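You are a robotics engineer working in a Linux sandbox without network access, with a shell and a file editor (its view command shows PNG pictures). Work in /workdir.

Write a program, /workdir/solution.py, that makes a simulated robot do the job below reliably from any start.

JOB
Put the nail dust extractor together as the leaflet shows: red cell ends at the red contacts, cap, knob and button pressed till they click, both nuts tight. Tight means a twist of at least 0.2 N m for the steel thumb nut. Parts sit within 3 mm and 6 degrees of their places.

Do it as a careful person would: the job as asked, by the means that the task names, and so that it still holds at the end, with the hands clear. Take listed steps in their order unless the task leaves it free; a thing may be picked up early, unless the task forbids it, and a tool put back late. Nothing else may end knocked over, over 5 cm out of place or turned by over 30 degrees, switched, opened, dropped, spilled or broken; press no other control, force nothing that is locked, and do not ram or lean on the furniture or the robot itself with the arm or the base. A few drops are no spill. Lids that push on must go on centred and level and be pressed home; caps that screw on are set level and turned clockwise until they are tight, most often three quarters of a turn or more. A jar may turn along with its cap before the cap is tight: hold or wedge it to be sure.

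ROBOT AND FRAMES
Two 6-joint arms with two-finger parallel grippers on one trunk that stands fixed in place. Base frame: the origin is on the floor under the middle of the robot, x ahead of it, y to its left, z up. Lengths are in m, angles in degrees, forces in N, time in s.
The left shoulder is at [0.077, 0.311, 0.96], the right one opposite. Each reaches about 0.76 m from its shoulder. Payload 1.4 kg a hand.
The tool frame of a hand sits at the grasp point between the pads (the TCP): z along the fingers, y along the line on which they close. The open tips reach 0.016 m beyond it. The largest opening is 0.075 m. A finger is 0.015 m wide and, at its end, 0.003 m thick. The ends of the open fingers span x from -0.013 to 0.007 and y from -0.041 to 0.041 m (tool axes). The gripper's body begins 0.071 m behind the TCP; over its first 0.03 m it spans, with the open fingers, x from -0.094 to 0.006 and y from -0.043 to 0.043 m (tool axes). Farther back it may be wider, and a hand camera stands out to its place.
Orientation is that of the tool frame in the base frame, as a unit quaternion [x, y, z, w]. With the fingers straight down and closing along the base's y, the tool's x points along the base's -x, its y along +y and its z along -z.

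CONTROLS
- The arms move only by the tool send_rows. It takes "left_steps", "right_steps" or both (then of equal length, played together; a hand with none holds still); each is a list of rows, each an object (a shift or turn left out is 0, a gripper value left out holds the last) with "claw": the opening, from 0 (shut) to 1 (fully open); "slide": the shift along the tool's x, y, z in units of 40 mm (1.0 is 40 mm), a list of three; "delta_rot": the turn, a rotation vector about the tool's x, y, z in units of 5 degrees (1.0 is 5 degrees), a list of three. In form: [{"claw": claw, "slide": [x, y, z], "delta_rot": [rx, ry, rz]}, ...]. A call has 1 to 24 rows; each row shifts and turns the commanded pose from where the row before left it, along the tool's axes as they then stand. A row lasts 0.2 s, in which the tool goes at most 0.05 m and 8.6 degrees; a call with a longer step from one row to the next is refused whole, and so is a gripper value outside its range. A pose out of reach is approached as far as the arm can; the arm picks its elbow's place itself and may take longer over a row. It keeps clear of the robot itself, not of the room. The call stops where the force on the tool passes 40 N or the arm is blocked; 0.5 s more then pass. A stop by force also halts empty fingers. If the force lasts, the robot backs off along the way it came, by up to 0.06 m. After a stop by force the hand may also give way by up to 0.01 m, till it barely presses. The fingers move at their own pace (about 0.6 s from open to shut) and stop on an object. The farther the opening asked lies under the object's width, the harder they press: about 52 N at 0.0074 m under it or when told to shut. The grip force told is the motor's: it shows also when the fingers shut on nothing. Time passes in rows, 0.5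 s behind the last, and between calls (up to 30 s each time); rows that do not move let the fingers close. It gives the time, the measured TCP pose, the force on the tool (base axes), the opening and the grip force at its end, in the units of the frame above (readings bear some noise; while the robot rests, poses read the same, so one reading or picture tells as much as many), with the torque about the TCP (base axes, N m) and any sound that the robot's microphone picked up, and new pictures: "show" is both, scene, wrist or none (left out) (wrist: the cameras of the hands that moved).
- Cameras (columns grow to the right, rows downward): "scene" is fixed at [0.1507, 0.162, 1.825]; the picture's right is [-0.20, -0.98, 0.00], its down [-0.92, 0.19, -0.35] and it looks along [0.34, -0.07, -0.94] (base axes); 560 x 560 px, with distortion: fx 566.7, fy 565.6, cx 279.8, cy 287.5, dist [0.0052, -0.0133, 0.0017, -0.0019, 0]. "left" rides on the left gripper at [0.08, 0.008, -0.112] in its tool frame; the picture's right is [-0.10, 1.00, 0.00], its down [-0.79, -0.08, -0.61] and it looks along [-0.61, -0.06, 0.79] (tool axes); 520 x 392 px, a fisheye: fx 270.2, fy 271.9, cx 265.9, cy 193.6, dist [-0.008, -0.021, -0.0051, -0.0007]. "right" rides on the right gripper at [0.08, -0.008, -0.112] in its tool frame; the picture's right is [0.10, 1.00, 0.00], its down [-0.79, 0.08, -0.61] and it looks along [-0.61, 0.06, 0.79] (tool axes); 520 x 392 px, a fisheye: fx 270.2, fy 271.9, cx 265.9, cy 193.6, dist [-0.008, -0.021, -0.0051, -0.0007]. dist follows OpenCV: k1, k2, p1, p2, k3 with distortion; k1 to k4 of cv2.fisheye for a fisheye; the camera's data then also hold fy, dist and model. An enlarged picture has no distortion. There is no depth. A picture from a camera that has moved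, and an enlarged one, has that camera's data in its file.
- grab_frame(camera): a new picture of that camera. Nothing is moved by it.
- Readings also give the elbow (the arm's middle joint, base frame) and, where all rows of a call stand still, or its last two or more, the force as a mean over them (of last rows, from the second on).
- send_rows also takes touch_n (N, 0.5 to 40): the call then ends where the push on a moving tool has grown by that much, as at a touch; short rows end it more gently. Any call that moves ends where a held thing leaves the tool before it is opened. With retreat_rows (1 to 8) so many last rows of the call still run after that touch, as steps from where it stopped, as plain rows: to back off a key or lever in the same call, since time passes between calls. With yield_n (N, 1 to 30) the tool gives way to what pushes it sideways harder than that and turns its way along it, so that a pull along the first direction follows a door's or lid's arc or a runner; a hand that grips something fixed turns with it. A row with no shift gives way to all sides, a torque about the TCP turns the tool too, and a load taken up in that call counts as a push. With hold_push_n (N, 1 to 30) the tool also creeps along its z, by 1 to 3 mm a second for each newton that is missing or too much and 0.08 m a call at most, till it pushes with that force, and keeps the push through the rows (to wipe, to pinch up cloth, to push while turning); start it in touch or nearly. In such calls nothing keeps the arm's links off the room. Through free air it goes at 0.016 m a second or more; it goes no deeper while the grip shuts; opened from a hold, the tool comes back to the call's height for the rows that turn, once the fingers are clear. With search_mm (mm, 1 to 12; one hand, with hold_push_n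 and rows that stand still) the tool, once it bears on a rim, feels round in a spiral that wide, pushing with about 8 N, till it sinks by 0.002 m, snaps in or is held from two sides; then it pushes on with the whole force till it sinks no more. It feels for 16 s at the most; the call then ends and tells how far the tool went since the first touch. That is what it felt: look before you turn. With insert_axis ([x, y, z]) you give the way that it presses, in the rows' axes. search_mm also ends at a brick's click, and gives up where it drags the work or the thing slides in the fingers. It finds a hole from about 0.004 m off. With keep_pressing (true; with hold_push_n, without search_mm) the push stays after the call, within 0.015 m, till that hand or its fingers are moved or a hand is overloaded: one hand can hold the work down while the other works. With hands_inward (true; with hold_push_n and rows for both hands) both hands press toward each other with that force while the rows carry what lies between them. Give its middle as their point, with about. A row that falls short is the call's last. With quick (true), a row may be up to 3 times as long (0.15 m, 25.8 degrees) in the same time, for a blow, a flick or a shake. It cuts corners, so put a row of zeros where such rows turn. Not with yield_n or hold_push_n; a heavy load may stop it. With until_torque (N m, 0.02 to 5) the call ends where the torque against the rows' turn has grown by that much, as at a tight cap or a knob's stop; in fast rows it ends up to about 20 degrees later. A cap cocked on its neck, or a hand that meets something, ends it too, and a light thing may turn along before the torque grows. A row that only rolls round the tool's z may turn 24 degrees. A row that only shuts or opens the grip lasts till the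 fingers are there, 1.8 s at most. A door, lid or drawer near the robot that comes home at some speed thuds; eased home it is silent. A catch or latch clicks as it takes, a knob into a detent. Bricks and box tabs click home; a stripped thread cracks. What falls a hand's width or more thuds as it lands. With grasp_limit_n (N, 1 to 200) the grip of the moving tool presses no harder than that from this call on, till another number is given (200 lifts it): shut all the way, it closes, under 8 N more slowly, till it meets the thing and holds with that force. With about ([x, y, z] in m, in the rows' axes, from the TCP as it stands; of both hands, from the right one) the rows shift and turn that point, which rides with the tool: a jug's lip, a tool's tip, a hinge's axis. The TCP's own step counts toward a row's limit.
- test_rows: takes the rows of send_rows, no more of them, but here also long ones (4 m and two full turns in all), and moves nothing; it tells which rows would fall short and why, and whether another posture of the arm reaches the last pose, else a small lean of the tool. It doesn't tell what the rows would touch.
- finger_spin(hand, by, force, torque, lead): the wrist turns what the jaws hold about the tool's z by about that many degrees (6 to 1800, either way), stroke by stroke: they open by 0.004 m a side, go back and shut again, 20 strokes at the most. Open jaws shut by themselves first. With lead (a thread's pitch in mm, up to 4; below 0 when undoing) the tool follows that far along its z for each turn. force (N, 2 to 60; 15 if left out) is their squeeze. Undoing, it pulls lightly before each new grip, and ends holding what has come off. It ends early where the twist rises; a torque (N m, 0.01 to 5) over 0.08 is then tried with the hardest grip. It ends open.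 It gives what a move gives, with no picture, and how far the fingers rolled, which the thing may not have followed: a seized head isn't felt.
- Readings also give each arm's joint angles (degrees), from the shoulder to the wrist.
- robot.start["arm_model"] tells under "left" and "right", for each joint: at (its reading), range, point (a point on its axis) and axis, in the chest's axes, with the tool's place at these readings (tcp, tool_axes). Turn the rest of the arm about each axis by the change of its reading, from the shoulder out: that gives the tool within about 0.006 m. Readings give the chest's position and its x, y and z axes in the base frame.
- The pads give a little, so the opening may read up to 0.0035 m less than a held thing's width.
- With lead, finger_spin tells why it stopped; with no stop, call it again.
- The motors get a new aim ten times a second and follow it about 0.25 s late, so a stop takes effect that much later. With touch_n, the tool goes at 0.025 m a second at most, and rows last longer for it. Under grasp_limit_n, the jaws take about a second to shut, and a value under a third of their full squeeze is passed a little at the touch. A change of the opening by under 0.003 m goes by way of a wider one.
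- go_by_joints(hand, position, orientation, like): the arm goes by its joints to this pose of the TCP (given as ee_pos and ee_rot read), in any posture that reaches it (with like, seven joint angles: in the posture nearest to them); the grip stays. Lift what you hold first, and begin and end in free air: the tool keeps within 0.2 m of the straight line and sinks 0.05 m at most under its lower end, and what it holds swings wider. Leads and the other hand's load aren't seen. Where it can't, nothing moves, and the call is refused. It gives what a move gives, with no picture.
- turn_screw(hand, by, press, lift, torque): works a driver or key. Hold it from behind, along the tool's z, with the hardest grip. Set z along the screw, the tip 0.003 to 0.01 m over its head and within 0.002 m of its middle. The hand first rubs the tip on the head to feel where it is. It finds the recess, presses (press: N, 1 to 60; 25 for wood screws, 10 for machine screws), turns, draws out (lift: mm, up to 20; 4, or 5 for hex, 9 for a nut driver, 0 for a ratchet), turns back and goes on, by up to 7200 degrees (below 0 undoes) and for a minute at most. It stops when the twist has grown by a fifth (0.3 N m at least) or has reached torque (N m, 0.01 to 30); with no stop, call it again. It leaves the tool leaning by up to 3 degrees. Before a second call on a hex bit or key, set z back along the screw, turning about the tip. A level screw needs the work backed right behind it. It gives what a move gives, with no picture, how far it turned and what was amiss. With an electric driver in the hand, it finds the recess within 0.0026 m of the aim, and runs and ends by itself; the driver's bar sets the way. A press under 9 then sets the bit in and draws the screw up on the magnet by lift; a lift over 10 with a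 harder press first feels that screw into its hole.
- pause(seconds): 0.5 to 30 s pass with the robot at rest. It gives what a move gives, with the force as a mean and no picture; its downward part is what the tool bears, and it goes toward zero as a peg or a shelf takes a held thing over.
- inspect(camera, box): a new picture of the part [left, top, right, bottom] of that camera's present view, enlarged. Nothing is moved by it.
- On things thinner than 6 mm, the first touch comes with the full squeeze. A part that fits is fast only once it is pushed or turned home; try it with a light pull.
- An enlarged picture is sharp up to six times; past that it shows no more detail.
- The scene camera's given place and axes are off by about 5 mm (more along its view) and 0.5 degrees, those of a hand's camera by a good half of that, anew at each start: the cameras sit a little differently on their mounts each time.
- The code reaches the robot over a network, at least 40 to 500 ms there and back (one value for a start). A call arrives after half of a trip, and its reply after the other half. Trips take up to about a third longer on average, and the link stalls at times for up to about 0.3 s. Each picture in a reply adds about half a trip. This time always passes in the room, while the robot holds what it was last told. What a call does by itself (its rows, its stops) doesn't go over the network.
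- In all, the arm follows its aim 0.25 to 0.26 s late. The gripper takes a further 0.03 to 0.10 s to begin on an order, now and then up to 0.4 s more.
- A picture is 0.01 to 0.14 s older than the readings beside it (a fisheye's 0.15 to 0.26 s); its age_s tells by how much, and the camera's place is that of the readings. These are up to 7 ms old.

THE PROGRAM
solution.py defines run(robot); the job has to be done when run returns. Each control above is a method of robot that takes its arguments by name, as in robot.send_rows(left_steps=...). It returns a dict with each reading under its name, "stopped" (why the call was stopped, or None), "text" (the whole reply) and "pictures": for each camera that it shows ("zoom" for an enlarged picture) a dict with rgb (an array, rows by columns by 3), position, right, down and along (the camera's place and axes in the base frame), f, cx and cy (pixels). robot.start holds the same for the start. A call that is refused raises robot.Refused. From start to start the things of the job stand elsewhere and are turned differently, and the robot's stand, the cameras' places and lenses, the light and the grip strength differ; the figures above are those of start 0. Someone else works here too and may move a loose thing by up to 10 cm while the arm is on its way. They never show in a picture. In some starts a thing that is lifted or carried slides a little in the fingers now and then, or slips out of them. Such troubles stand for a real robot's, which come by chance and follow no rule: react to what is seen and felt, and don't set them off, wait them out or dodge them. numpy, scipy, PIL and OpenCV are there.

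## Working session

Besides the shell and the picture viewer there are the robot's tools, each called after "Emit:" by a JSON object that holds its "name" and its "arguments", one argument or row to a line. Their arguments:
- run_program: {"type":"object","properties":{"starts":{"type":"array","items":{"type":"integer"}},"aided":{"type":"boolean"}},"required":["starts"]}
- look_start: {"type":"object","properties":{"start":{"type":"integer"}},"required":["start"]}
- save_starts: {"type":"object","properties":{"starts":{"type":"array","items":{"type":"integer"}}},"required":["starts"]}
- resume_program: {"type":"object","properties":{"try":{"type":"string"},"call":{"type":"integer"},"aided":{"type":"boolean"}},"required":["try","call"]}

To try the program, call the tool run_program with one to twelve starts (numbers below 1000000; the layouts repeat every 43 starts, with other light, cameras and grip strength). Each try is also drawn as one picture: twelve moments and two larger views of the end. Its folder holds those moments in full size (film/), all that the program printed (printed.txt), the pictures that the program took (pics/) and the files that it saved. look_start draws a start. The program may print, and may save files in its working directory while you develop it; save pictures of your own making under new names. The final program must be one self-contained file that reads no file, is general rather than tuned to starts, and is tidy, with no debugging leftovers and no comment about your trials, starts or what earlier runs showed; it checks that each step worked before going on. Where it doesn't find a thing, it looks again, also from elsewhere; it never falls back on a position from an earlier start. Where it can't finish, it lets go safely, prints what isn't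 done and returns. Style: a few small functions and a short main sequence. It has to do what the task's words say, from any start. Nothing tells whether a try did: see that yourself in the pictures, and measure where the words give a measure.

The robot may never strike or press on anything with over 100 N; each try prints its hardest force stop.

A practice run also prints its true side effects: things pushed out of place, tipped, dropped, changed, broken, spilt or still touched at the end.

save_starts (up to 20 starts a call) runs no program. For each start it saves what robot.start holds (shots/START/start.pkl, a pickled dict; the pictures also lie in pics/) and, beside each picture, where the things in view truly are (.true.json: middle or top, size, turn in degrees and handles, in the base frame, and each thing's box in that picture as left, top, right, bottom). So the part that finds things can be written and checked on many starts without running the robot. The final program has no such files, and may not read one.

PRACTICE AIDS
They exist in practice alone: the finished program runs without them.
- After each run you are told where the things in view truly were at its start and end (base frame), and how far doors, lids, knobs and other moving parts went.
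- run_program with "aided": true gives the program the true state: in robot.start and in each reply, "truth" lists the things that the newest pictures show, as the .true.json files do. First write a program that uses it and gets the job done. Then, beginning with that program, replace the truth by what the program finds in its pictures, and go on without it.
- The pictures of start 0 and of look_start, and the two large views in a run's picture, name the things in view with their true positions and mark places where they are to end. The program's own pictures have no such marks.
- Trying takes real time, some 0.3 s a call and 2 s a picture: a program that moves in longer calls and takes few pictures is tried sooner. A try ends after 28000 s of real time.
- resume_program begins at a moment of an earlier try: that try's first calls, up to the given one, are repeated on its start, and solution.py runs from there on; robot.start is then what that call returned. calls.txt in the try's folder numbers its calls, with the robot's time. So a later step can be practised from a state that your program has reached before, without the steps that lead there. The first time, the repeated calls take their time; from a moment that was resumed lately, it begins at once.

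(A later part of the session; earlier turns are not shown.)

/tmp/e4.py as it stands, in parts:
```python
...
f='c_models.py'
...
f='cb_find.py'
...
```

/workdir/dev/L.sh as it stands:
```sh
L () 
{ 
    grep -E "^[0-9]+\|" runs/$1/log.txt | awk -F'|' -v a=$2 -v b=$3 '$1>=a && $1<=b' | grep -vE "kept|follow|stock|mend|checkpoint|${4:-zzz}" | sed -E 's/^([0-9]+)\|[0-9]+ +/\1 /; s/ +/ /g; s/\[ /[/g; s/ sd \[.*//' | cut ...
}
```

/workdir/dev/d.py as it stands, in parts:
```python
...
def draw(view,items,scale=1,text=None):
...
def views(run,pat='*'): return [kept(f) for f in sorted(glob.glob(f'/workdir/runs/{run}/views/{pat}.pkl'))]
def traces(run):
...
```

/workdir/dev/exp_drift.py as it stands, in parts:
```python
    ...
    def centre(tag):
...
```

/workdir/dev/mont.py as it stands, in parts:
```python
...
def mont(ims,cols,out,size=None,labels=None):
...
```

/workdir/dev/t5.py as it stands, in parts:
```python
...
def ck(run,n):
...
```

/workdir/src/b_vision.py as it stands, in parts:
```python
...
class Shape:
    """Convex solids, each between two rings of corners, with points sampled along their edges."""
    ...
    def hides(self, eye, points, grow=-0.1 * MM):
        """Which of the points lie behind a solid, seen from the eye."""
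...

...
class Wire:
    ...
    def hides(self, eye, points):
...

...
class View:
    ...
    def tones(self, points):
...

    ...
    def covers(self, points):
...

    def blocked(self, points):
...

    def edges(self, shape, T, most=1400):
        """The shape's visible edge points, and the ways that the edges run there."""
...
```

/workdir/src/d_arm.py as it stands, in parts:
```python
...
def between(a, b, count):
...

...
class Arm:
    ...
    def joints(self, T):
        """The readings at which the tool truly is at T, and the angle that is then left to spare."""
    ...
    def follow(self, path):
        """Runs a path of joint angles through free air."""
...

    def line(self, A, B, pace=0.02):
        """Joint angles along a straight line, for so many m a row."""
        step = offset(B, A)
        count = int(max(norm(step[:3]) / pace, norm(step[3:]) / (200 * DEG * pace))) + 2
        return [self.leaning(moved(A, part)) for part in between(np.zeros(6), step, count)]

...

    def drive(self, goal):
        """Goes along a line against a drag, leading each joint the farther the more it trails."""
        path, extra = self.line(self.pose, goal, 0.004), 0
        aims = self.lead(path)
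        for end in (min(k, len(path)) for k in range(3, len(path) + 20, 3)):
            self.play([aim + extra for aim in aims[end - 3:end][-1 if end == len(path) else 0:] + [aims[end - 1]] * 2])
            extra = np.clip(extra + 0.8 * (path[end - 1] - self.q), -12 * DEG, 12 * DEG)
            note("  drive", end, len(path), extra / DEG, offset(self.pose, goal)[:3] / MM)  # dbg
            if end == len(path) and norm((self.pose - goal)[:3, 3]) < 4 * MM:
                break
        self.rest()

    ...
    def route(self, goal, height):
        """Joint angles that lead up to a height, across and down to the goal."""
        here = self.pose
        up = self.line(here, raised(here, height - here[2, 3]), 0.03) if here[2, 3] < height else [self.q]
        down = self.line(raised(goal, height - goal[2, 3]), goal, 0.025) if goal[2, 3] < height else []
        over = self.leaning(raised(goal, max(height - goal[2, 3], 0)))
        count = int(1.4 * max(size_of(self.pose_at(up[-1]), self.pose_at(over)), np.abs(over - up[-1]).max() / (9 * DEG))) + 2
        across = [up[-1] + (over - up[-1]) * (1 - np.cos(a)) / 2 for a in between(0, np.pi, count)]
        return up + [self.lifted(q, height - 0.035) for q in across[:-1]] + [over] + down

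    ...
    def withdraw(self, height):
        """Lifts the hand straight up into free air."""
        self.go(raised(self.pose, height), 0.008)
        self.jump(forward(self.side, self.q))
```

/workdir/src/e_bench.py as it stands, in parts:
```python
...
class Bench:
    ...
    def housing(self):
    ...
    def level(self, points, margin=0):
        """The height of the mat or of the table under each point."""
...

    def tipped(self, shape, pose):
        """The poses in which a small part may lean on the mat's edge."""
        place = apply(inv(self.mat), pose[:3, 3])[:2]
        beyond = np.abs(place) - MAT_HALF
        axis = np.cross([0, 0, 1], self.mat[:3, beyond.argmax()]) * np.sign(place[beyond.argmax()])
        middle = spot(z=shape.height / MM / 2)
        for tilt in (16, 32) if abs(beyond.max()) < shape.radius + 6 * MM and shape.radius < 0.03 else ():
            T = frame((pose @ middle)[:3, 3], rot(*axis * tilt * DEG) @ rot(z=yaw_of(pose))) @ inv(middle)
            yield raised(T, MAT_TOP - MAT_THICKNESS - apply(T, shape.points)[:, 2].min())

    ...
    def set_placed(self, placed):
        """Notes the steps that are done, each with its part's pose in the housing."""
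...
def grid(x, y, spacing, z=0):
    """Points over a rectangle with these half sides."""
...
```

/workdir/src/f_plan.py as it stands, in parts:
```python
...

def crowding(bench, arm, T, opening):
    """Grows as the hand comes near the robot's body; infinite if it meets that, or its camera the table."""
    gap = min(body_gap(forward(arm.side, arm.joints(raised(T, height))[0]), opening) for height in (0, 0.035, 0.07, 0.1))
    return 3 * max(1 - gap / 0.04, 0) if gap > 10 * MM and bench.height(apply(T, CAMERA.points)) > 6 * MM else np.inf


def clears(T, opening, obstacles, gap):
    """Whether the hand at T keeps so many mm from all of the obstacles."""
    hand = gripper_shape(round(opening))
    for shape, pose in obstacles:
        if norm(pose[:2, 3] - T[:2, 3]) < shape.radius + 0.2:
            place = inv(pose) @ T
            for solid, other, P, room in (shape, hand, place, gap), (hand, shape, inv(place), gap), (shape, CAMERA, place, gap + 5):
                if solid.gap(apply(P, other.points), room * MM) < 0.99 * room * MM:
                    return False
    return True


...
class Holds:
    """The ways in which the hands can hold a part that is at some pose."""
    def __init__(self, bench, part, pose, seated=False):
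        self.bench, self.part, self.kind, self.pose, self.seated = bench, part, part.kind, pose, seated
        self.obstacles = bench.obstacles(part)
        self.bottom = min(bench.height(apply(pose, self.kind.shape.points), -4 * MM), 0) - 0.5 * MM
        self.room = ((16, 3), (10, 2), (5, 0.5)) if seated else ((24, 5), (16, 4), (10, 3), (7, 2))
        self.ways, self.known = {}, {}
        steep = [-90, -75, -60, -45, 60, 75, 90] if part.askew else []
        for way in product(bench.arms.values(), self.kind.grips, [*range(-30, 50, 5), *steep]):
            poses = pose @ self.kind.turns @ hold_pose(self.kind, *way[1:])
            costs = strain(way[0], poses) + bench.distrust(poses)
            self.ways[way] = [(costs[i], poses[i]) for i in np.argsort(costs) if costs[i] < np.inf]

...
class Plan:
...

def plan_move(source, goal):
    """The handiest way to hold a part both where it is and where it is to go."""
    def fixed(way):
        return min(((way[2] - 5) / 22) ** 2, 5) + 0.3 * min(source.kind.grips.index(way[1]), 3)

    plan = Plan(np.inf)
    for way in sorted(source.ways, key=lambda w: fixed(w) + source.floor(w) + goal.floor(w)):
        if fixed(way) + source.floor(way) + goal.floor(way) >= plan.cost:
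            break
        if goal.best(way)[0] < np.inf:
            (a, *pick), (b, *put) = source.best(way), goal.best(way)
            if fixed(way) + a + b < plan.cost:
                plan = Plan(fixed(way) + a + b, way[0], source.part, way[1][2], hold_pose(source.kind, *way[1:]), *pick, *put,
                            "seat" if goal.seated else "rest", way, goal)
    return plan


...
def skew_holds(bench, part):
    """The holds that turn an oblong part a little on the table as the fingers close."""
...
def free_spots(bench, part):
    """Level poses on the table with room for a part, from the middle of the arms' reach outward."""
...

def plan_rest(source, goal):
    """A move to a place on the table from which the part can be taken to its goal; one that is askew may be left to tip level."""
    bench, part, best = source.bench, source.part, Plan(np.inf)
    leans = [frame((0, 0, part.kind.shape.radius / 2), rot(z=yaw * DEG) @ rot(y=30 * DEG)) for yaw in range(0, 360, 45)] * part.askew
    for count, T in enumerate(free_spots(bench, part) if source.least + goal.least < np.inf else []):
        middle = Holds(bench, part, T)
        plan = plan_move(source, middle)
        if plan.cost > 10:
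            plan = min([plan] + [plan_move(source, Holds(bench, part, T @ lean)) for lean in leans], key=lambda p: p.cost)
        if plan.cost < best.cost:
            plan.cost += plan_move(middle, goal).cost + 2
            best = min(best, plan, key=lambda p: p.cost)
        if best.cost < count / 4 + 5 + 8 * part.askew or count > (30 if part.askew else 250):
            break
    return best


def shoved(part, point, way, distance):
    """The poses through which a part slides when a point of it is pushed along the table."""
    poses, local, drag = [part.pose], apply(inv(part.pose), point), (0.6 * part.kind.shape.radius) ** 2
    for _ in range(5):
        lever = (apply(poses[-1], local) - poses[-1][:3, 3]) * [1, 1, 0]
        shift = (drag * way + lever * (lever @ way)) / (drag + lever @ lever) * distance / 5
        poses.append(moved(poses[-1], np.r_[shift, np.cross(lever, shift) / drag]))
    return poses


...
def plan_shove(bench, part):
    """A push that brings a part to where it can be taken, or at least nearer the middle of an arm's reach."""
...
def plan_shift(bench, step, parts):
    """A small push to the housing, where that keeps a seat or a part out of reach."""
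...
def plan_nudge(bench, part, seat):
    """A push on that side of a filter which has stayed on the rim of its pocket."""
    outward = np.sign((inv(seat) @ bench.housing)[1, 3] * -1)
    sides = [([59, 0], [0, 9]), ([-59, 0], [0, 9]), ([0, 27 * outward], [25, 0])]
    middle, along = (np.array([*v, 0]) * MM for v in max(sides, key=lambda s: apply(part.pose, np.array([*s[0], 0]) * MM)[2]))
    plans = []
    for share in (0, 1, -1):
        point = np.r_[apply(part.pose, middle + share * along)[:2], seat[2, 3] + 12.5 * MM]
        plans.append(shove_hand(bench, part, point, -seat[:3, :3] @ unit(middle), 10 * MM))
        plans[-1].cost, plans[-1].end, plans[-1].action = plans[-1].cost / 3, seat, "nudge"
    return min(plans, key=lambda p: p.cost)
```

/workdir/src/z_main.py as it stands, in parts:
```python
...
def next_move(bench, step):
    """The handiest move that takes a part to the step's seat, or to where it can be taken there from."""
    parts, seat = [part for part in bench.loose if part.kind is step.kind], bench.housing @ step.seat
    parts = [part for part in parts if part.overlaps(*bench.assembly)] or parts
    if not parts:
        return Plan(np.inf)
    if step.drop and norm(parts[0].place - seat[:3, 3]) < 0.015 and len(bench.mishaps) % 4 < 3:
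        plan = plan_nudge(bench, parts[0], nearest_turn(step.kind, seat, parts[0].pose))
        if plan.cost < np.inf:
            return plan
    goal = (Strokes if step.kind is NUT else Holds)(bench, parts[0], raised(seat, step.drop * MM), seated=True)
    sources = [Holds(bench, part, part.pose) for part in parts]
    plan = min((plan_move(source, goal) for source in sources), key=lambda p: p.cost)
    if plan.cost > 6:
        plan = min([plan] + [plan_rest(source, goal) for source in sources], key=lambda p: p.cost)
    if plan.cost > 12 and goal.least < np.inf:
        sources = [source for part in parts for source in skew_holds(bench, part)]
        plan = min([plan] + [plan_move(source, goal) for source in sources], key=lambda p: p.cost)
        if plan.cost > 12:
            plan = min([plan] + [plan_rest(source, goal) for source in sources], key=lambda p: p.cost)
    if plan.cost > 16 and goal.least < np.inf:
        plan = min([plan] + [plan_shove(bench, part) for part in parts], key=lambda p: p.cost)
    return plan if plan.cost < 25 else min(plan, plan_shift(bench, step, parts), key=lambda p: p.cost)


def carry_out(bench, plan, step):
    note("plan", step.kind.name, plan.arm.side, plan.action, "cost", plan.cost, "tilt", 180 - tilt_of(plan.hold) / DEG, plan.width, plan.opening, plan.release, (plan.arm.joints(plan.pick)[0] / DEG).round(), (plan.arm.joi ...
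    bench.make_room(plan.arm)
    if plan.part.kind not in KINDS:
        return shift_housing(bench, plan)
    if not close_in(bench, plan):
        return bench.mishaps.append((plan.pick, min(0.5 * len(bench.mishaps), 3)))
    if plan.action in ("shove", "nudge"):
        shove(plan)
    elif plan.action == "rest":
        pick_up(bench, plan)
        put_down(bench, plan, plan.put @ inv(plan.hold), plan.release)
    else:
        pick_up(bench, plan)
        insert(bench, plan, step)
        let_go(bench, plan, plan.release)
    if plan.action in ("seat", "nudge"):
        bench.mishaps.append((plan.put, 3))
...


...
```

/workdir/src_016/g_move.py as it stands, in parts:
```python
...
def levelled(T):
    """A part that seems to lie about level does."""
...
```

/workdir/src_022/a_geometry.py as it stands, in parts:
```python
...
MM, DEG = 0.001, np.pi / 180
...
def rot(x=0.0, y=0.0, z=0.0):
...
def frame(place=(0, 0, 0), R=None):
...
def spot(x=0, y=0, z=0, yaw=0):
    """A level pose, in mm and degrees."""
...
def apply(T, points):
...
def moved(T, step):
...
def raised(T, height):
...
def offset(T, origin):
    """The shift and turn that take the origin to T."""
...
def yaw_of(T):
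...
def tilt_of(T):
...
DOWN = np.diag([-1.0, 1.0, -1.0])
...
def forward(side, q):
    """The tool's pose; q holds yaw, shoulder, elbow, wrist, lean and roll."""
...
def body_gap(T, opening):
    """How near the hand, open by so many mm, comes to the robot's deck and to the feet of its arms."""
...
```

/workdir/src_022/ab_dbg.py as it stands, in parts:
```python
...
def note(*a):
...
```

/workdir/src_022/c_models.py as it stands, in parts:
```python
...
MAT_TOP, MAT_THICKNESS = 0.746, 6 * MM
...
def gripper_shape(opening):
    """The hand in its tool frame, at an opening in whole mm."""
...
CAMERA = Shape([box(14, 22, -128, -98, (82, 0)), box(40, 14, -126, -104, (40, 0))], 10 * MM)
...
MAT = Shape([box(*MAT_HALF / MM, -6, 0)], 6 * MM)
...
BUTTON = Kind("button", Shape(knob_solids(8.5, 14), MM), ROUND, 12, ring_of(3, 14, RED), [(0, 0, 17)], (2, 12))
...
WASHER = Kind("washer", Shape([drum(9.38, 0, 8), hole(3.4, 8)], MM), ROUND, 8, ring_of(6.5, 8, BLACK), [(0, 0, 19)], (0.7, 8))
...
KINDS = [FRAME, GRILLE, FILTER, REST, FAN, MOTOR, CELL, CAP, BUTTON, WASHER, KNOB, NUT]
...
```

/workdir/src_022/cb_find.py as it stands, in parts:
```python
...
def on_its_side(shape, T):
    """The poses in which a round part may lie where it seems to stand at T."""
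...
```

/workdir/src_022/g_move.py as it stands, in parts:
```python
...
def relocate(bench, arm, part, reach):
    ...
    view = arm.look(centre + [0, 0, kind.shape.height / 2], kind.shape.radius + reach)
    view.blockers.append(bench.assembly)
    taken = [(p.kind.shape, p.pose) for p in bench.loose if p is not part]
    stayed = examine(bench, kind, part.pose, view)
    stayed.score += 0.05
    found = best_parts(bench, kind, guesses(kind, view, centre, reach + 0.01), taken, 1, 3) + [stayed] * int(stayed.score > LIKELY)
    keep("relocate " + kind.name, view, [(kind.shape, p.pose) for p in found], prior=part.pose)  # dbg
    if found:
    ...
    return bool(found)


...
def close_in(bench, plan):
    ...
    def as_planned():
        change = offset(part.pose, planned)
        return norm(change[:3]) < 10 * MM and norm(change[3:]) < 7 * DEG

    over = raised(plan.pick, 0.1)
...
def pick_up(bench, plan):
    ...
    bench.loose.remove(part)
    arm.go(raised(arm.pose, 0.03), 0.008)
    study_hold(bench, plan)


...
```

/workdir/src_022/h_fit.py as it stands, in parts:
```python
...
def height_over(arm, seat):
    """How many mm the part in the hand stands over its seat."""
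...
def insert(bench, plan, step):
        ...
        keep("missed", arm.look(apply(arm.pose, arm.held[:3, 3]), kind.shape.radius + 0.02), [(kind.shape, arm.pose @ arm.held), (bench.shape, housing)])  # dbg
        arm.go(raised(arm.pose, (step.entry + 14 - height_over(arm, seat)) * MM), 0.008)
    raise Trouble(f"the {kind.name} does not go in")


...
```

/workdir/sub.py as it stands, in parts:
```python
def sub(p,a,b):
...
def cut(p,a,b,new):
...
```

```bash
cd /workdir; export OPENBLAS_NUM_THREADS=1; . dev/L.sh; W=200 L 024_start31 792 935 'TRUTH|housing|sink| at |push|seat |guide|study|closed|settled|head pan'; cd dev; python - <<'E'
from d import *
tr={t['n']:t for t in traces('024_start31')}
for n in (797,798,799,800,853,894,927):
    if n in tr:
        t=tr[n]; T=forward(t['side'],t['q']); A=forward(t['side'],t['aim'])
        print(n,t['side'],(t['q']/DEG).round(),(T[:3,3]*1e3).round(),'z',T[:3,2].round(2),'x',T[:3,0].round(2),'gap %.0f'%(body_gap(T,t['r'][t['side']+'_grip_width']*1e3)*1e3),'aimgap %.0f'%(body_gap(A,43)*1e3), t['r'][t['side']+'_elbow'], t['r']['chest position'])
E
cat body.py | head -30
```

```text
792 drive 12 12 [-1.39 -0.53 2.93 -5.84 -9.33 0.94] [3.45 1.9 1.11]
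799 relocated washer 0.57 [-3.5 1.99 0.22 0.41 0.03 -0.01] z 744.65 tilt 1.61
800 TEXT right hand out of reach, approached as far as the arm can: row 13 (row 13: the arm would meet the robot's body; short by 0.018 m and 0.0 degrees)
800 TROUBLE the right arm was stopped: out of reach
804 plan washer right shove cost 19.32 tilt 0.00 0 0 0 [34. 30. 116. 35. 2. 24.] [39. 35. 108. 39. 2. 19.]
811 drive 3 12 [0.1 -0.02 0.3 -0.71 0.35 -0. ] [-2.85 -33.46 0.43]
812 drive 6 12 [0.54 0.22 -0.14 -1.65 1.86 -0.23] [-2.91 -32.44 0.86]
813 drive 9 12 [1.26 0.52 -0.64 -3.78 4.2 -0.34] [-3.86 -29.85 3.01]
814 drive 12 12 [2.26 0.64 -0.76 -7.79 6.92 -0.54] [-5.65 -26.61 5.84]
815 drive 12 12 [3.08 0.71 -0.8 -11.74 9.59 -0.65] [-5.85 -24.92 5.68]
816 drive 12 12 [3.76 0.77 -0.8 -12. 12. -0.69] [-6.25 -23.13 5.44]
817 drive 12 12 [4.28 0.9 -0.85 -12. 12. -0.71] [-7.02 -22.02 5.68]
818 drive 12 12 [4.72 0.96 -0.86 -12. 12. -0.66] [-7.26 -21.35 5.37]
819 drive 12 12 [4.17 1.01 -0.65 -12. 12. -0.59] [-9.56 -15.01 5.95]
820 drive 12 12 [3.64 1.05 -0.43 -12. 12. -0.53] [-9.4 -15.09 5.96]
848 mat refined [-0.15 -0.67 0. -0. -0. -0.53]
852 relocated washer 0.60 [-3.25 -3.6 0.15 4.7 -0.32 -0.17] z 744.52 tilt 4.24
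853 TEXT right hand out of reach, approached as far as the arm can: row 9 (row 9: the arm would meet the robot's body; short by 0.003 m and 0.0 degrees)
853 TROUBLE the right arm was stopped: out of reach
889 mat refined [-0.42 -0.38 -0. -0. -0. 0.24]
893 relocated washer 0.61 [-1.33 -1.47 0.07 0.43 -0.54 0. ] z 745.06 tilt 3.76
894 TEXT right hand out of reach, approached as far as the arm can: row 10 (row 10: the arm would meet the robot's body; short by 0.003 m and 0.0 degrees)
894 TROUBLE the right arm was stopped: out of reach
922 mat refined [0.03 0.32 0. -0. -0. -0.21]
926 relocated washer 0.61 [-1.72 0.9 1.02 -2.69 2.51 0.2 ] z 743.55 tilt 3.18
927 TEXT right hand out of reach, approached as far as the arm can: row 9 (row 9: the arm would meet the robot's body; short by 0.016 m and 0.0 degrees)
927 TROUBLE the right arm was stopped: out of reach
931 GIVEN UP no washer is found within reach
935 DONE 2003.50
797 right [37. 37. 69. 69.  2. -2.] [380. -50. 918.] z [ 0.04  0.07 -1.  ] x [-0.81 -0.58 -0.08] gap 203 aimgap 203 [0.2029, -0.1919, 1.171] [-0.0001, 0.0, 0.9601]
798 right [ 51.  38.  73.  77.   9. -52.] [250.  29. 910.] z [-0.21  0.   -0.98] x [-0.98  0.03  0.21] gap 99 aimgap 99 [0.176, -0.1591, 1.168] [-0.0001, 0.0, 0.9601]
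800 right [ 61.  30. 102.  51.   6. -63.] [174.  24. 832.] z [-0.13 -0.   -0.99] x [-0.99  0.03  0.13] gap 7 aimgap 7 [0.1349, -0.1658, 1.1879] [-0.0001, 0.0, 0.9601]
853 right [ 63.  28.  96.  62.   3. -64.] [171.  22. 870.] z [-0.09 -0.08 -0.99] x [-1.    0.03  0.09] gap 11 aimgap 11 [0.1259, -0.1711, 1.1921] [-0.0001, 0.0, 0.9601]
894 right [ 61.  27.  98.  59.   6. -62.] [173.  22. 870.] z [-0.13 -0.01 -0.99] x [-0.99  0.03  0.13] gap 14 aimgap 14 [0.1281, -0.1778, 1.1959] [-0.0001, 0.0, 0.9601]
927 right [ 59.  28.  95.  63.  11. -60.] [175.  23. 882.] z [-0.21  0.   -0.98] x [-0.98  0.03  0.21] gap 25 aimgap 25 [0.134, -0.1758, 1.1928] [-0.0001, 0.0, 0.9601]
from d import *
from scipy.optimize import least_squares
D,free=pickle.load(open('/tmp/body.pkl','rb')); D=np.array(D); free=np.array(free)
def gap(p,T):
    S=p[:-8].reshape(-1,4); x1,y1,z0,z1,r,zb,_,_=p[-8:]
    c=np.einsum('nij,kj->nki',T[:,:3,:3],S[:,:3])+T[:,None,:3,3]*1e3
    d=np.stack([c[...,0]-x1,np.abs(c[...,1])-y1,np.maximum(z0-c[...,2],c[...,2]-z1)],-1)
    deck=norm(np.maximum(d,0),axis=-1)+np.minimum(d.max(-1),0)
    e=np.stack([np.hypot(c[...,0]-60,c[...,1]-300)-r,c[...,2]-zb],-1)
    base=norm(np.maximum(e,0),axis=-1)+np.minimum(e.max(-1),0)
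    return (np.minimum(deck,base)-S[:,3]).min(1)
best=None; rng=np.random.default_rng(0)
for k in range(12):
    p0=np.r_[80,0,-115,35, -44,0,-130,45, -44,0,-200,45, -44,30,-75,30, -44,-30,-75,30, -5,30,-5,15,-5,-30,-5,15, 140,420,800,850,50,990,0,0.]
    p1=p0+rng.normal(size=len(p0))*8*(k>0)
    f=lambda p:np.r_[gap(p,D),np.minimum(gap(p,free),0),(p-p0)*.05]
    r=least_squares(f,p1,loss='soft_l1',f_scale=2)
    if best is None or r.cost<best.cost: best=r
p=best.x; print(p[:-8].reshape(-1,4).round(),p[-8:].round()); g=gap(p,D); print(np.percentile(g,[0,2,10,50,90,98,100]),np.percentile(gap(p,free),[0,5]))
for i in np.argsort(-g)[:8]: print(g[i].round(),D[i,:3,3],inverse('left',D[i])/DEG)
```

```bash
cd /workdir; export OPENBLAS_NUM_THREADS=1; grep -E "^(63[0-9]|64[0-9]|650)\|" runs/024_start22/log.txt | grep -vE "TRUTH|kept|head pan" | sed -E 's/\|[0-9]+ +/ /; s/ +/ /g; s/ sd \[.*//' | cut -c1-150 | tail -32; grep -E "plan |=====" runs/024_start22/log.txt | awk -F'|' '$1>600' | sed -E 's/\|[0-9]+ +/ /; s/ +/ /g' | cut -c1-130
```

```text
631 follow [-0.16 0.28 -0.43 0.46 0.08 -0.01] [-7.63 -7.94 9.19 2.58 3. 5.05] [0.6 1.31 0.85 1.3 1.22 0.95] 104.78
634 follow [ 0.05 -0.24 -0.04 -0.08 -0.45 -0.58] [ 0. 4.71 9.21 -13.88 0. 0. ] [0. 1. 0.85 1.35 0. 0. ] 136.36
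635 relocated washer 0.77 [ 8.1 1.94 -2.43 2.16 -0.03 -0.01] z 744.72 tilt 0.36
636 follow [-0.09 -0.22 -0.09 -0. 0.23 0.01] [ -0.88 11.06 5.92 -17.55 1.67 0.01] [0.6 1.01 0.85 1.35 1.22 0.95] 142.99
637 check_place washer 0.75 [ 1.35 -0.73 -2.98 0.26 0.21 0. ] shown 1.00
637 plan washer left seat cost 1.95 tilt 15.00 19 43 24 [ -8. 17. 143. 12. -9. -35.] [-19. 49. 64. 55. 1. 4.]
639 follow [0.33 0.07 0.08 0.17 0.18 0.01] [-3.09 -8.52 -9.63 17.47 7.51 17.29] [0.6 1.26 1.3 1.3 1.22 0.95] 133.28
640 relocated washer 0.78 [-1.51 -0.58 2.25 0.09 0.12 -0. ] z 743.98 tilt 0.15
641 follow [-0.22 -0.07 -0.22 0.02 0.22 0.1 ] [ 0.16 10. 7.66 -17.28 0.22 0.19] [0.6 1.04 0.85 1.35 1.22 0.95] 141.16
642 check_place washer 0.74 [ 0.56 -1.24 -1.88 0.19 0.25 -0. ] shown 1.00
644 follow [ 0.08 0.25 -0.17 -0.3 0.2 0.04] [-0.37 4.24 1.36 -7.32 0.23 0.27] [0.6 1.04 0.85 1.35 1.22 0.95] 143.09
645 check_place washer 0.74 [ 0.71 -0.36 -1.2 0.18 0.13 -0. ] shown 1.00
645 mend 0 [ 0. 2.36 0. -0.91 0.26 0.11] tilt [-0. 0.22] dz -9.85 [1.37 1.51 0.85]
646 mend 1 [ 0. 2.38 0. -0.05 0.29 0.09] tilt [0.03 0.25] dz -10.44 [1.35 1.51 0.85]
647 sink 2.38 [ 0.19 1.51 -0.07 0.28 -0.02 -0.01]
648 mend 0 [ 0. 0.9 0. -0.19 0.13 0.06] tilt [0.18 0.24] dz -3.81 [1.35 1.51 0.85]
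649 sink 1.50 [-0.04 -0. -0.07 0.21 0.05 0.03]
650 TROUBLE the hand does not get to its place
629 ===== washer
629 plan washer left seat cost 2.09 tilt 20.00 19 43 24 [ -4. 14. 147. 12. -19. -53.] [-19. 44. 75. 45. 1. 4.]
637 plan washer left seat cost 1.95 tilt 15.00 19 43 24 [ -8. 17. 143. 12. -9. -35.] [-19. 49. 64. 55. 1. 4.]
654 plan washer left seat cost 1.86 tilt 15.00 19 43 24 [ -8. 19. 140. 19. -14. -65.] [-19. 49. 64. 55. 1. 4.]
674 plan washer left seat cost 1.91 tilt 15.00 19 43 24 [ -9. 19. 140. 19. 14. 69.] [-19. 49. 64. 55. 1. 4.]
694 plan washer left seat cost 2.10 tilt 0.00 19 43 24 [-10. 28. 127. 29. -0. -4.] [-14. 56. 53. 75. 0. 89.]
712 plan washer left seat cost 2.14 tilt 0.00 19 43 24 [ -5. 27. 129. 28. -0. 21.] [-14. 56. 53. 75. 0. 89.]
735 plan washer left seat cost 2.01 tilt 10.00 19 43 24 [-12. 20. 139. 26. -10. -92.] [-19. 56. 51. 67. 0. 4.]
753 plan washer left seat cost 2.09 tilt 10.00 19 43 24 [ -6. 20. 138. 26. 10. 97.] [-19. 56. 51. 67. 0. 4.]
775 plan washer left seat cost 2.25 tilt 0.00 19 43 24 [-16. 26. 130. 28. -0. -43.] [-14. 56. 53. 75. 0. 89.]
796 plan washer left seat cost 2.29 tilt 0.00 19 43 24 [ -2. 25. 132. 27. -0. 48.] [-14. 56. 53. 75. 0. 89.]
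816 plan washer left seat cost 2.43 tilt 10.00 19 43 24 [ -8. 20. 139. 17. 6. 38.] [-19. 56. 51. 67. 0. 4.]
836 plan washer left seat cost 2.46 tilt 10.00 19 43 24 [ -7. 36. 116. 42. -1. 8.] [-27. 54. 59. 71. 10. -92.]
874 ===== washer
874 plan washer left seat cost 4.52 tilt 45.00 19 43 24 [ 3. 70. 53. 18. -3. 1.] [-34. 39. 93. 7. 2. 3.]
926 ===== nut
926 plan nut left seat cost 1.26 tilt 10.00 25.50 49.50 41.50 [-54. 53. 77. 46. 8. -6.] [-18. 56. 50. 70. 5. 33.]
929 plan nut left seat cost 1.23 tilt 10.00 25.50 49.50 41.50 [-50. 51. 79. 44. 1. 6.] [-18. 56. 50. 70. 5. 33.]
968 ===== tighten
968 plan strokes left 1.96 150 tilt 30.00
1099 ===== nut
1099 plan nut right seat cost 2.59 tilt 25.00 25.50 49.50 41.50 [ 34. 29. 131. -13. -2. -2.] [31. 54. 55. 51. 14. 27.]
1103 plan nut right seat cost 2.59 tilt 25.00 25.50 49.50 41.50 [ 32. 31. 119. 6. 1. -2.] [31. 54. 55. 51. 14. 27.]
1136 ===== tighten
1136 plan strokes left 1.80 105 tilt 35.00
```

```bash
cd /workdir/dev; export OPENBLAS_NUM_THREADS=1; python - <<'E'
from t5 import *
b=ck('024_start22',629)['bench']; print(b.mat[:3,3]*1e3,yaw_of(b.mat)/DEG,b.housing[:3,3]*1e3)
M=Shape(MAT.solids,MM)
vs=[k for k in views('024_start22','*washer') if 'reloc' in k['name'] or 'check_place' in k['name']]
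mont([draw(k['view'],k['items']+[(M,b.mat)],1,k['name']) for k in vs[:8]],4,'/tmp/m.png',380)
E
```

```text
[468.72  67.44 746.  ] -0.4794057902049404 [478.46  62.69 746.  ]
```

View /tmp/m.png

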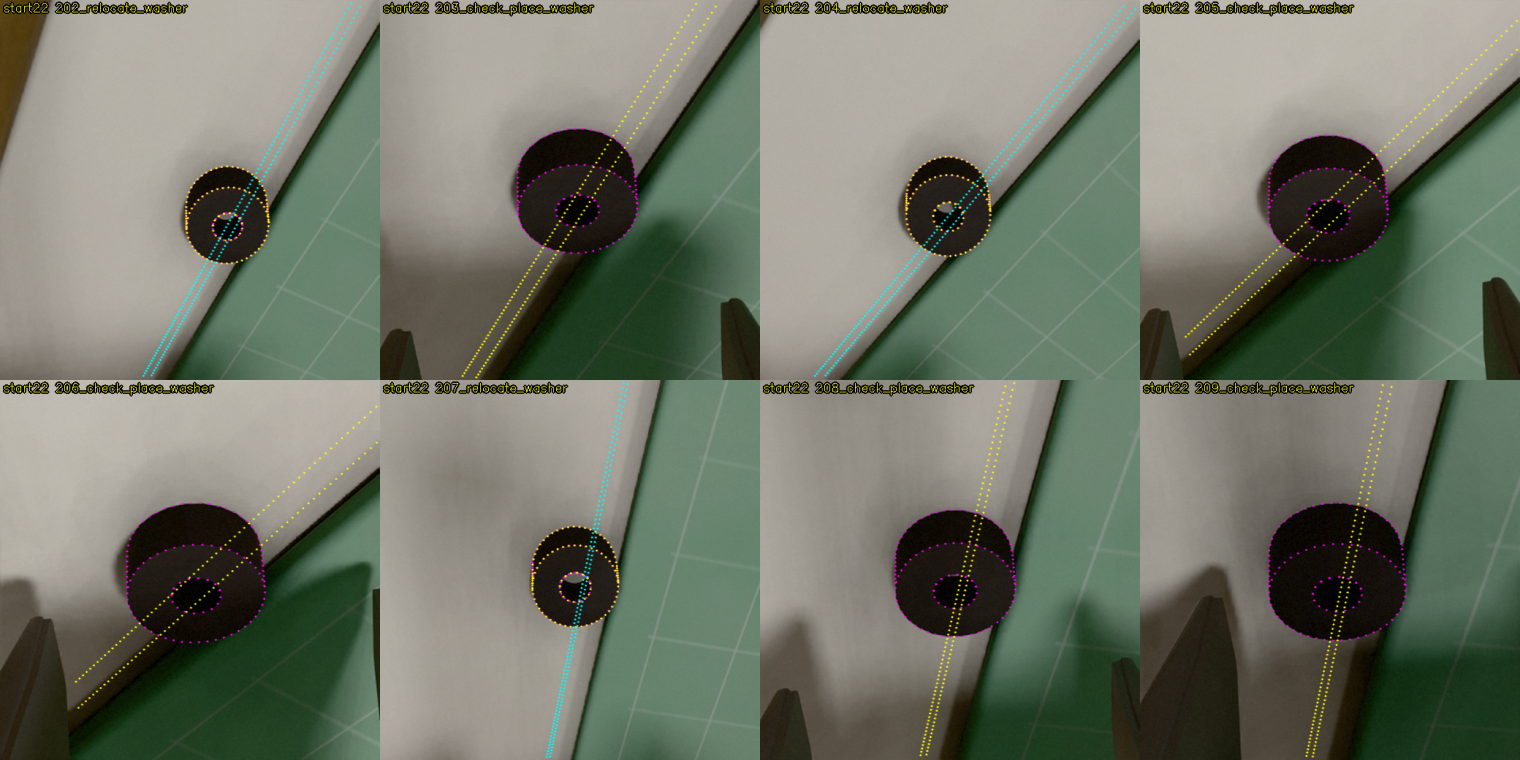

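```bash
cd /workdir; cat > /tmp/e.py <<'E'
from sub import sub, cut
# --- deck
cut('d_arm.py','    def line(self, A, B, pace=0.02):','    def drive','''    def body_gap(self, T, opening):
        return body_gap(forward(self.side, self.joints(T)[0]), opening)

    def off_deck(self, T):
        """A pose in free air, moved ahead if it brings the hand close to the robot's body."""
        for _ in range(3):
            T = frame((np.clip(0.025 - body_gap(forward(self.side, self.leaning(T)), self.opening), 0, 0.015), 0, 0)) @ T
        return T

    def line(self, A, B, pace=0.02, swerve=False):
        """Joint angles along a straight line, for so many m a row."""
        step = offset(B, A)
        count = int(max(norm(step[:3]) / pace, norm(step[3:]) / (200 * DEG * pace))) + 2
        poses = [moved(A, part) for part in between(np.zeros(6), step, count)]
        return [self.leaning(self.off_deck(T) if swerve else T) for T in poses]

    def go(self, goal, pace=0.02):
        self.follow(self.line(self.pose, goal, pace))

    def rise(self, height):
        self.go(self.off_deck(raised(self.pose, height)), 0.008)

''')
sub('d_arm.py','''    def body_gap(self, T, opening):
        return body_gap(forward(self.side, self.joints(T)[0]), opening)

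''','')
sub('d_arm.py','''        up = self.line(here, raised(here, height - here[2, 3]), 0.03) if here[2, 3] < height else [self.q]
        down = self.line(raised(goal, height - goal[2, 3]), goal, 0.025) if goal[2, 3] < height else []
        over = self.leaning(raised(goal, max(height - goal[2, 3], 0)))''','''        up = self.line(here, raised(here, height - here[2, 3]), 0.03, True) if here[2, 3] < height else [self.q]
        down = self.line(raised(goal, height - goal[2, 3]), goal, 0.025, True) if goal[2, 3] < height else []
        over = self.leaning(self.off_deck(raised(goal, max(height - goal[2, 3], 0))))''')
sub('d_arm.py','''        """Lifts the hand straight up into free air."""
        self.go(raised(self.pose, height), 0.008)''','''        """Lifts the hand into free air."""
        self.rise(height)''')
sub('g_move.py','''    arm.go(raised(arm.pose, 0.03), 0.008)
''','''    arm.rise(0.03)
''')
sub('h_fit.py','arm.go(raised(arm.pose, (step.entry + 14 - height_over(arm, seat)) * MM), 0.008)','arm.rise((step.entry + 14 - height_over(arm, seat)) * MM)')
cut('f_plan.py','def crowding','def clears','''def crowding(bench, arm, T, opening):
    """Grows as the hand comes near the robot's body; infinite if it meets that, or its camera the table."""
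    gap = min(body_gap(forward(arm.side, arm.joints(raised(T, height))[0]), opening) + swerve
              for height, swerve in ((0, 0), (0.012, 0), (0.04, 0.018), (0.09, 0.018)))
    fits = gap > 10 * MM and bench.height(apply(T, CAMERA.points)) > 6 * MM
    return 3 * max(1 - gap / 0.04, 0) + 6 * max(1 - gap / 0.02, 0) if fits else np.inf


''')
# --- mat
sub('e_bench.py','''    def tipped(self, shape, pose):''','''    def depth(self, shape, pose):
        """How far a part seems to lie under the surface that bears it."""
        return max(-self.height(apply(pose, shape.points), -7 * MM), 0)

    def adjust_mat(self, view, centre):
        """Shifts the mat to where a close picture of a place on the table shows its edges."""
        points = centre + grid(60, 60, 2)
        points = points[view.covers(points) & ~view.blocked(points)]
        points[:, 2] = MAT_TOP - MAT_THICKNESS + 0.5 * MM
        votes = np.where(view.tones(points) @ [-1, 1, 0] > 0.12, 1, -0.4) if len(points) else []

        def agreement(T):
            return MAT.hides(apply(inv(T), view.eye), apply(inv(T), points)) @ votes - 2 * norm((T - self.mat)[:3, 3]) / MM

        for axis in np.eye(2):
            self.mat = max((self.mat @ spot(*axis * shift) for shift in range(-16, 17)), key=agreement)

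    def tipped(self, shape, pose):''')
sub('f_plan.py','''        self.bottom = min(bench.height(apply(pose, self.kind.shape.points), -4 * MM), 0) - 0.5 * MM
''','''        self.bottom = -bench.depth(self.kind.shape, pose) - 0.5 * MM
''')
sub('g_move.py','''    view.blockers.append(bench.assembly)
    taken =''','''    view.blockers.append(bench.assembly)
    before = bench.mat  # dbg
    if centre[2] < MAT_TOP + 0.015:
        bench.adjust_mat(view, centre)
    if norm((before - bench.mat)[:3, 3]) > MM: note("mat adjusted", (bench.mat - before)[:2, 3] / MM)  # dbg
    taken =''')
sub('g_move.py','''        return norm(change[:3]) < 10 * MM and norm(change[3:]) < 7 * DEG
''','''        hand = apply(part.pose @ plan.grasp, gripper_shape(round(plan.opening)).points)
        return (norm(change[:3]) < 10 * MM and norm(change[3:]) < 7 * DEG
                and bench.height(hand, MM) > -bench.depth(kind.shape, part.pose) - 3 * MM)
''')
# --- lying parts
cut('f_plan.py','def plan_rest','def shoved','''def plan_righting(source, T):
    """A move that leaves a part leaning so that it tips level at T, or else lying so that this can follow."""
    bench, part, shape = source.bench, source.part, source.kind.shape
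    leaning = [Holds(bench, part, T @ frame((0, 0, shape.radius / 2), rot(z=yaw * DEG) @ rot(y=30 * DEG))) for yaw in range(0, 360, 45)]
    plans = [cheapest(plan_move(source, goal) for goal in leaning)]
    for pose in on_its_side(shape, T) if plans[0].cost > 16 else []:
        lying = Holds(bench, part, pose)
        plans.append(plan_move(source, lying))
        plans[-1].cost += cheapest(plan_move(lying, goal) for goal in leaning if plans[-1].cost < np.inf).cost + 2
    return cheapest(plans)


def plan_rest(source, goal):
    """A move to a place on the table from which the part can be taken to its goal."""
    bench, part, best = source.bench, source.part, Plan(np.inf)
    for count, T in enumerate(free_spots(bench, part) if source.least + goal.least < np.inf else []):
        middle = Holds(bench, part, T)
        plan = plan_move(source, middle)
        if plan.cost > 10 and part.askew:
            plan = cheapest([plan, plan_righting(source, T)])
        if plan.cost < best.cost:
            plan.cost += plan_move(middle, goal).cost + 2
            best = cheapest([best, plan])
        if best.cost < count * (4 if part.askew else 0.25) + 5 or count > (20 if part.askew else 250):
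            break
    return best


''')
sub('f_plan.py','def plan_move(source, goal):','''def cheapest(plans):
    return min(plans, key=lambda plan: plan.cost, default=Plan(np.inf))


def plan_move(source, goal):''')
sub('f_plan.py','best = min(best, plan, key=lambda p: p.cost)','best = cheapest([best, plan])')
sub('f_plan.py','    return min(plans, key=lambda p: p.cost)','    return cheapest(plans)')
cut('z_main.py','    plan = min((plan_move(source, goal) for source in sources)','def carry_out','''    plan = cheapest(plan_move(source, goal) for source in sources)
    if plan.cost > 6:
        plan = cheapest([plan] + [plan_rest(source, goal) for source in sources])
    if plan.cost < np.inf and plan.part.askew:
        return plan
    if plan.cost > 12 and goal.least < np.inf:
        sources = [source for part in parts for source in skew_holds(bench, part)]
        plan = cheapest([plan] + [plan_move(source, goal) for source in sources])
        if plan.cost > 12:
            plan = cheapest([plan] + [plan_rest(source, goal) for source in sources])
    if plan.cost > 16 and goal.least < np.inf:
        plan = cheapest([plan] + [plan_shove(bench, part) for part in parts])
    return plan if plan.cost < 25 else cheapest([plan, plan_shift(bench, step, parts)])


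''')
E
PYTHONPATH=. python /tmp/e.py; python build.py; cd dev; export OPENBLAS_NUM_THREADS=1; cat > t6.py <<'E'
from t5 import *
def show(b,step,n=5):
    for k in range(n):
        t0=time.time(); pl=next_move(b,step)
        if pl.cost==np.inf: print('  FAIL %.0fs'%(time.time()-t0)); return
        P=pl.put@inv(pl.hold)
        print('  ',pl.part.kind.name,pl.action,'%.1f'%pl.cost,pl.arm.side,'way',pl.way and pl.way[2],'pick tilt %.0f yaw %.0f gap %.0f'%(180-tilt_of(pl.pick)/DEG,yaw_of(pl.pick@frame(R=DOWN))/DEG,1e3*body_gap(forward(pl.arm.side,pl.arm.joints(pl.pick)[0]),pl.opening)),'open',pl.opening,'put tilt %.0f'%(180-tilt_of(pl.put)/DEG),(P[:3,3]*1e3).round(),'part tilt %.0f'%(tilt_of(P)/DEG),'%.0fs'%(time.time()-t0),flush=True)
        if pl.action=='seat': return
        if pl.part.kind not in KINDS: b.calibration.housing=pl.end
        pl.part.pose=pl.end if pl.action=='shove' else P if tilt_of(P)>50*DEG else frame((*P[:2,3],b.level(P[None,:3,3])[0]))
def fresh(run,n):
    d=ck(run,n); b=d['bench']; b.set_placed(b.placed); b.surroundings=[Shape(s.solids,40*MM) for s in b.surroundings]; b.mishaps=[]; return b,d['step']
def last(run,kind): return [k for k in views(run,'*relocate_'+kind) if k['items']][-1]['items'][0][1]
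if __name__=='__main__':
  if sys.argv[1]=='a':
    b,step=fresh('024_start21',321); p=[p for p in b.loose if p.kind is BUTTON][0]; p.pose=last('024_start21','button'); print(21,p.place); show(b,step)
    for r in ('24','25','29'):
        n=max(int(f.split('/')[-1][:-4]) for f in glob.glob(f'/workdir/runs/024_start{r}/ck/*.pkl')); b,step=fresh('024_start'+r,n)
        b.loose=[p for p in b.loose if p.kind is not WASHER or p.askew]; print(r,[(p.place,tilt_of(p.pose)/DEG) for p in b.loose if p.kind is WASHER]); show(b,step)
  else:
    b,step=fresh('024_start22',629)
    for k in views('024_start22','*relocate_*')[::2]:
        m=b.mat; c=k['prior'][:3,3].copy(); c[2]=.744
        if k['prior'][2,3]<.76: t0=time.time(); b.adjust_mat(k['view'],c); print(k['name'],((b.mat-m)[:2,3]*1e3).round(),'%.2f'%(time.time()-t0),end='; '); b.mat=m
    b,step=fresh('024_start31',768); p=[p for p in b.loose if p.kind is WASHER][0]; print('\n',31,p.place); p.pose=levelled(last('024_start31','washer')); print(p.place); show(b,step)
E
(timeout 500 python t6.py a > /tmp/m1.txt 2>&1 & timeout 500 python t6.py b > /tmp/m2.txt 2>&1; wait); cat /tmp/m1.txt /tmp/m2.txt
```

```text
2203 lines
21 [0.21 0.06 0.75]
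  FAIL 12s
24 [(array([0.37, 0.14, 0.75]), np.float64(30.050276072251805))]
   washer seat 3.4 left way 25 pick tilt 22 yaw -140 gap 83 open 35 put tilt 25 [576.  96. 828.] part tilt 0 0s
25 [(array([0.35, 0.16, 0.75]), np.float64(30.59743440952192))]
   washer seat 3.3 left way -10 pick tilt 21 yaw 14 gap 35 open 43 put tilt 10 [548.  96. 828.] part tilt 0 0s
29 [(array([ 0.2 , -0.23,  0.75]), np.float64(96.00056219462834))]
   washer rest 9.8 right way 60 pick tilt 36 yaw -46 gap 25 open 43 put tilt 30 [380. -60. 751.] part tilt 30 7s
   washer seat 1.2 left way 5 pick tilt 5 yaw -45 gap 119 open 43 put tilt 5 [509. 159. 828.] part tilt 0 0s
start22 024_relocate_motor [ 2. -0.] 0.18; start22 040_relocate_fan [0. 8.] 0.17; start22 070_relocate_cell [ 1. -0.] 0.11; start22 086_relocate_cell [0. 0.] 0.11; start22 114_relocate_button [0. 0.] 0.10; start22 144_relocate_frame [0. 0.] 0.14; start22 172_relocate_filter [-1. 15.] 0.13; start22 202_relocate_washer [ 7. -0.] 0.12; start22 207_relocate_washer [ 7. -0.] 0.17; start22 213_relocate_washer [ 5. -0.] 0.11; start22 219_relocate_washer [ 7. -0.] 0.11; start22 225_relocate_washer [ 6. -0.] 0.15; start22 231_relocate_washer [ 6. -0.] 0.12; start22 247_relocate_washer [0. 0.] 0.12; start22 261_relocate_nut [ 1. -0.] 0.12; start22 292_relocate_nut [0. 0.] 0.13; 
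 31 [0.18 0.02 0.74]
[0.17 0.02 0.74]
   housing shove 20.1 left way None pick tilt 0 yaw -90 gap 21 open 0 put tilt 0 [414. -26. 746.] part tilt 0 14s
   washer rest 14.0 right way -20 pick tilt 20 yaw 0 gap 14 open 29 put tilt 20 [ 340. -300.  746.] part tilt 0 24s
   washer seat 1.2 right way 5 pick tilt 5 yaw 0 gap 63 open 43 put tilt 5 [455. -99. 828.] part tilt 0 0s
```

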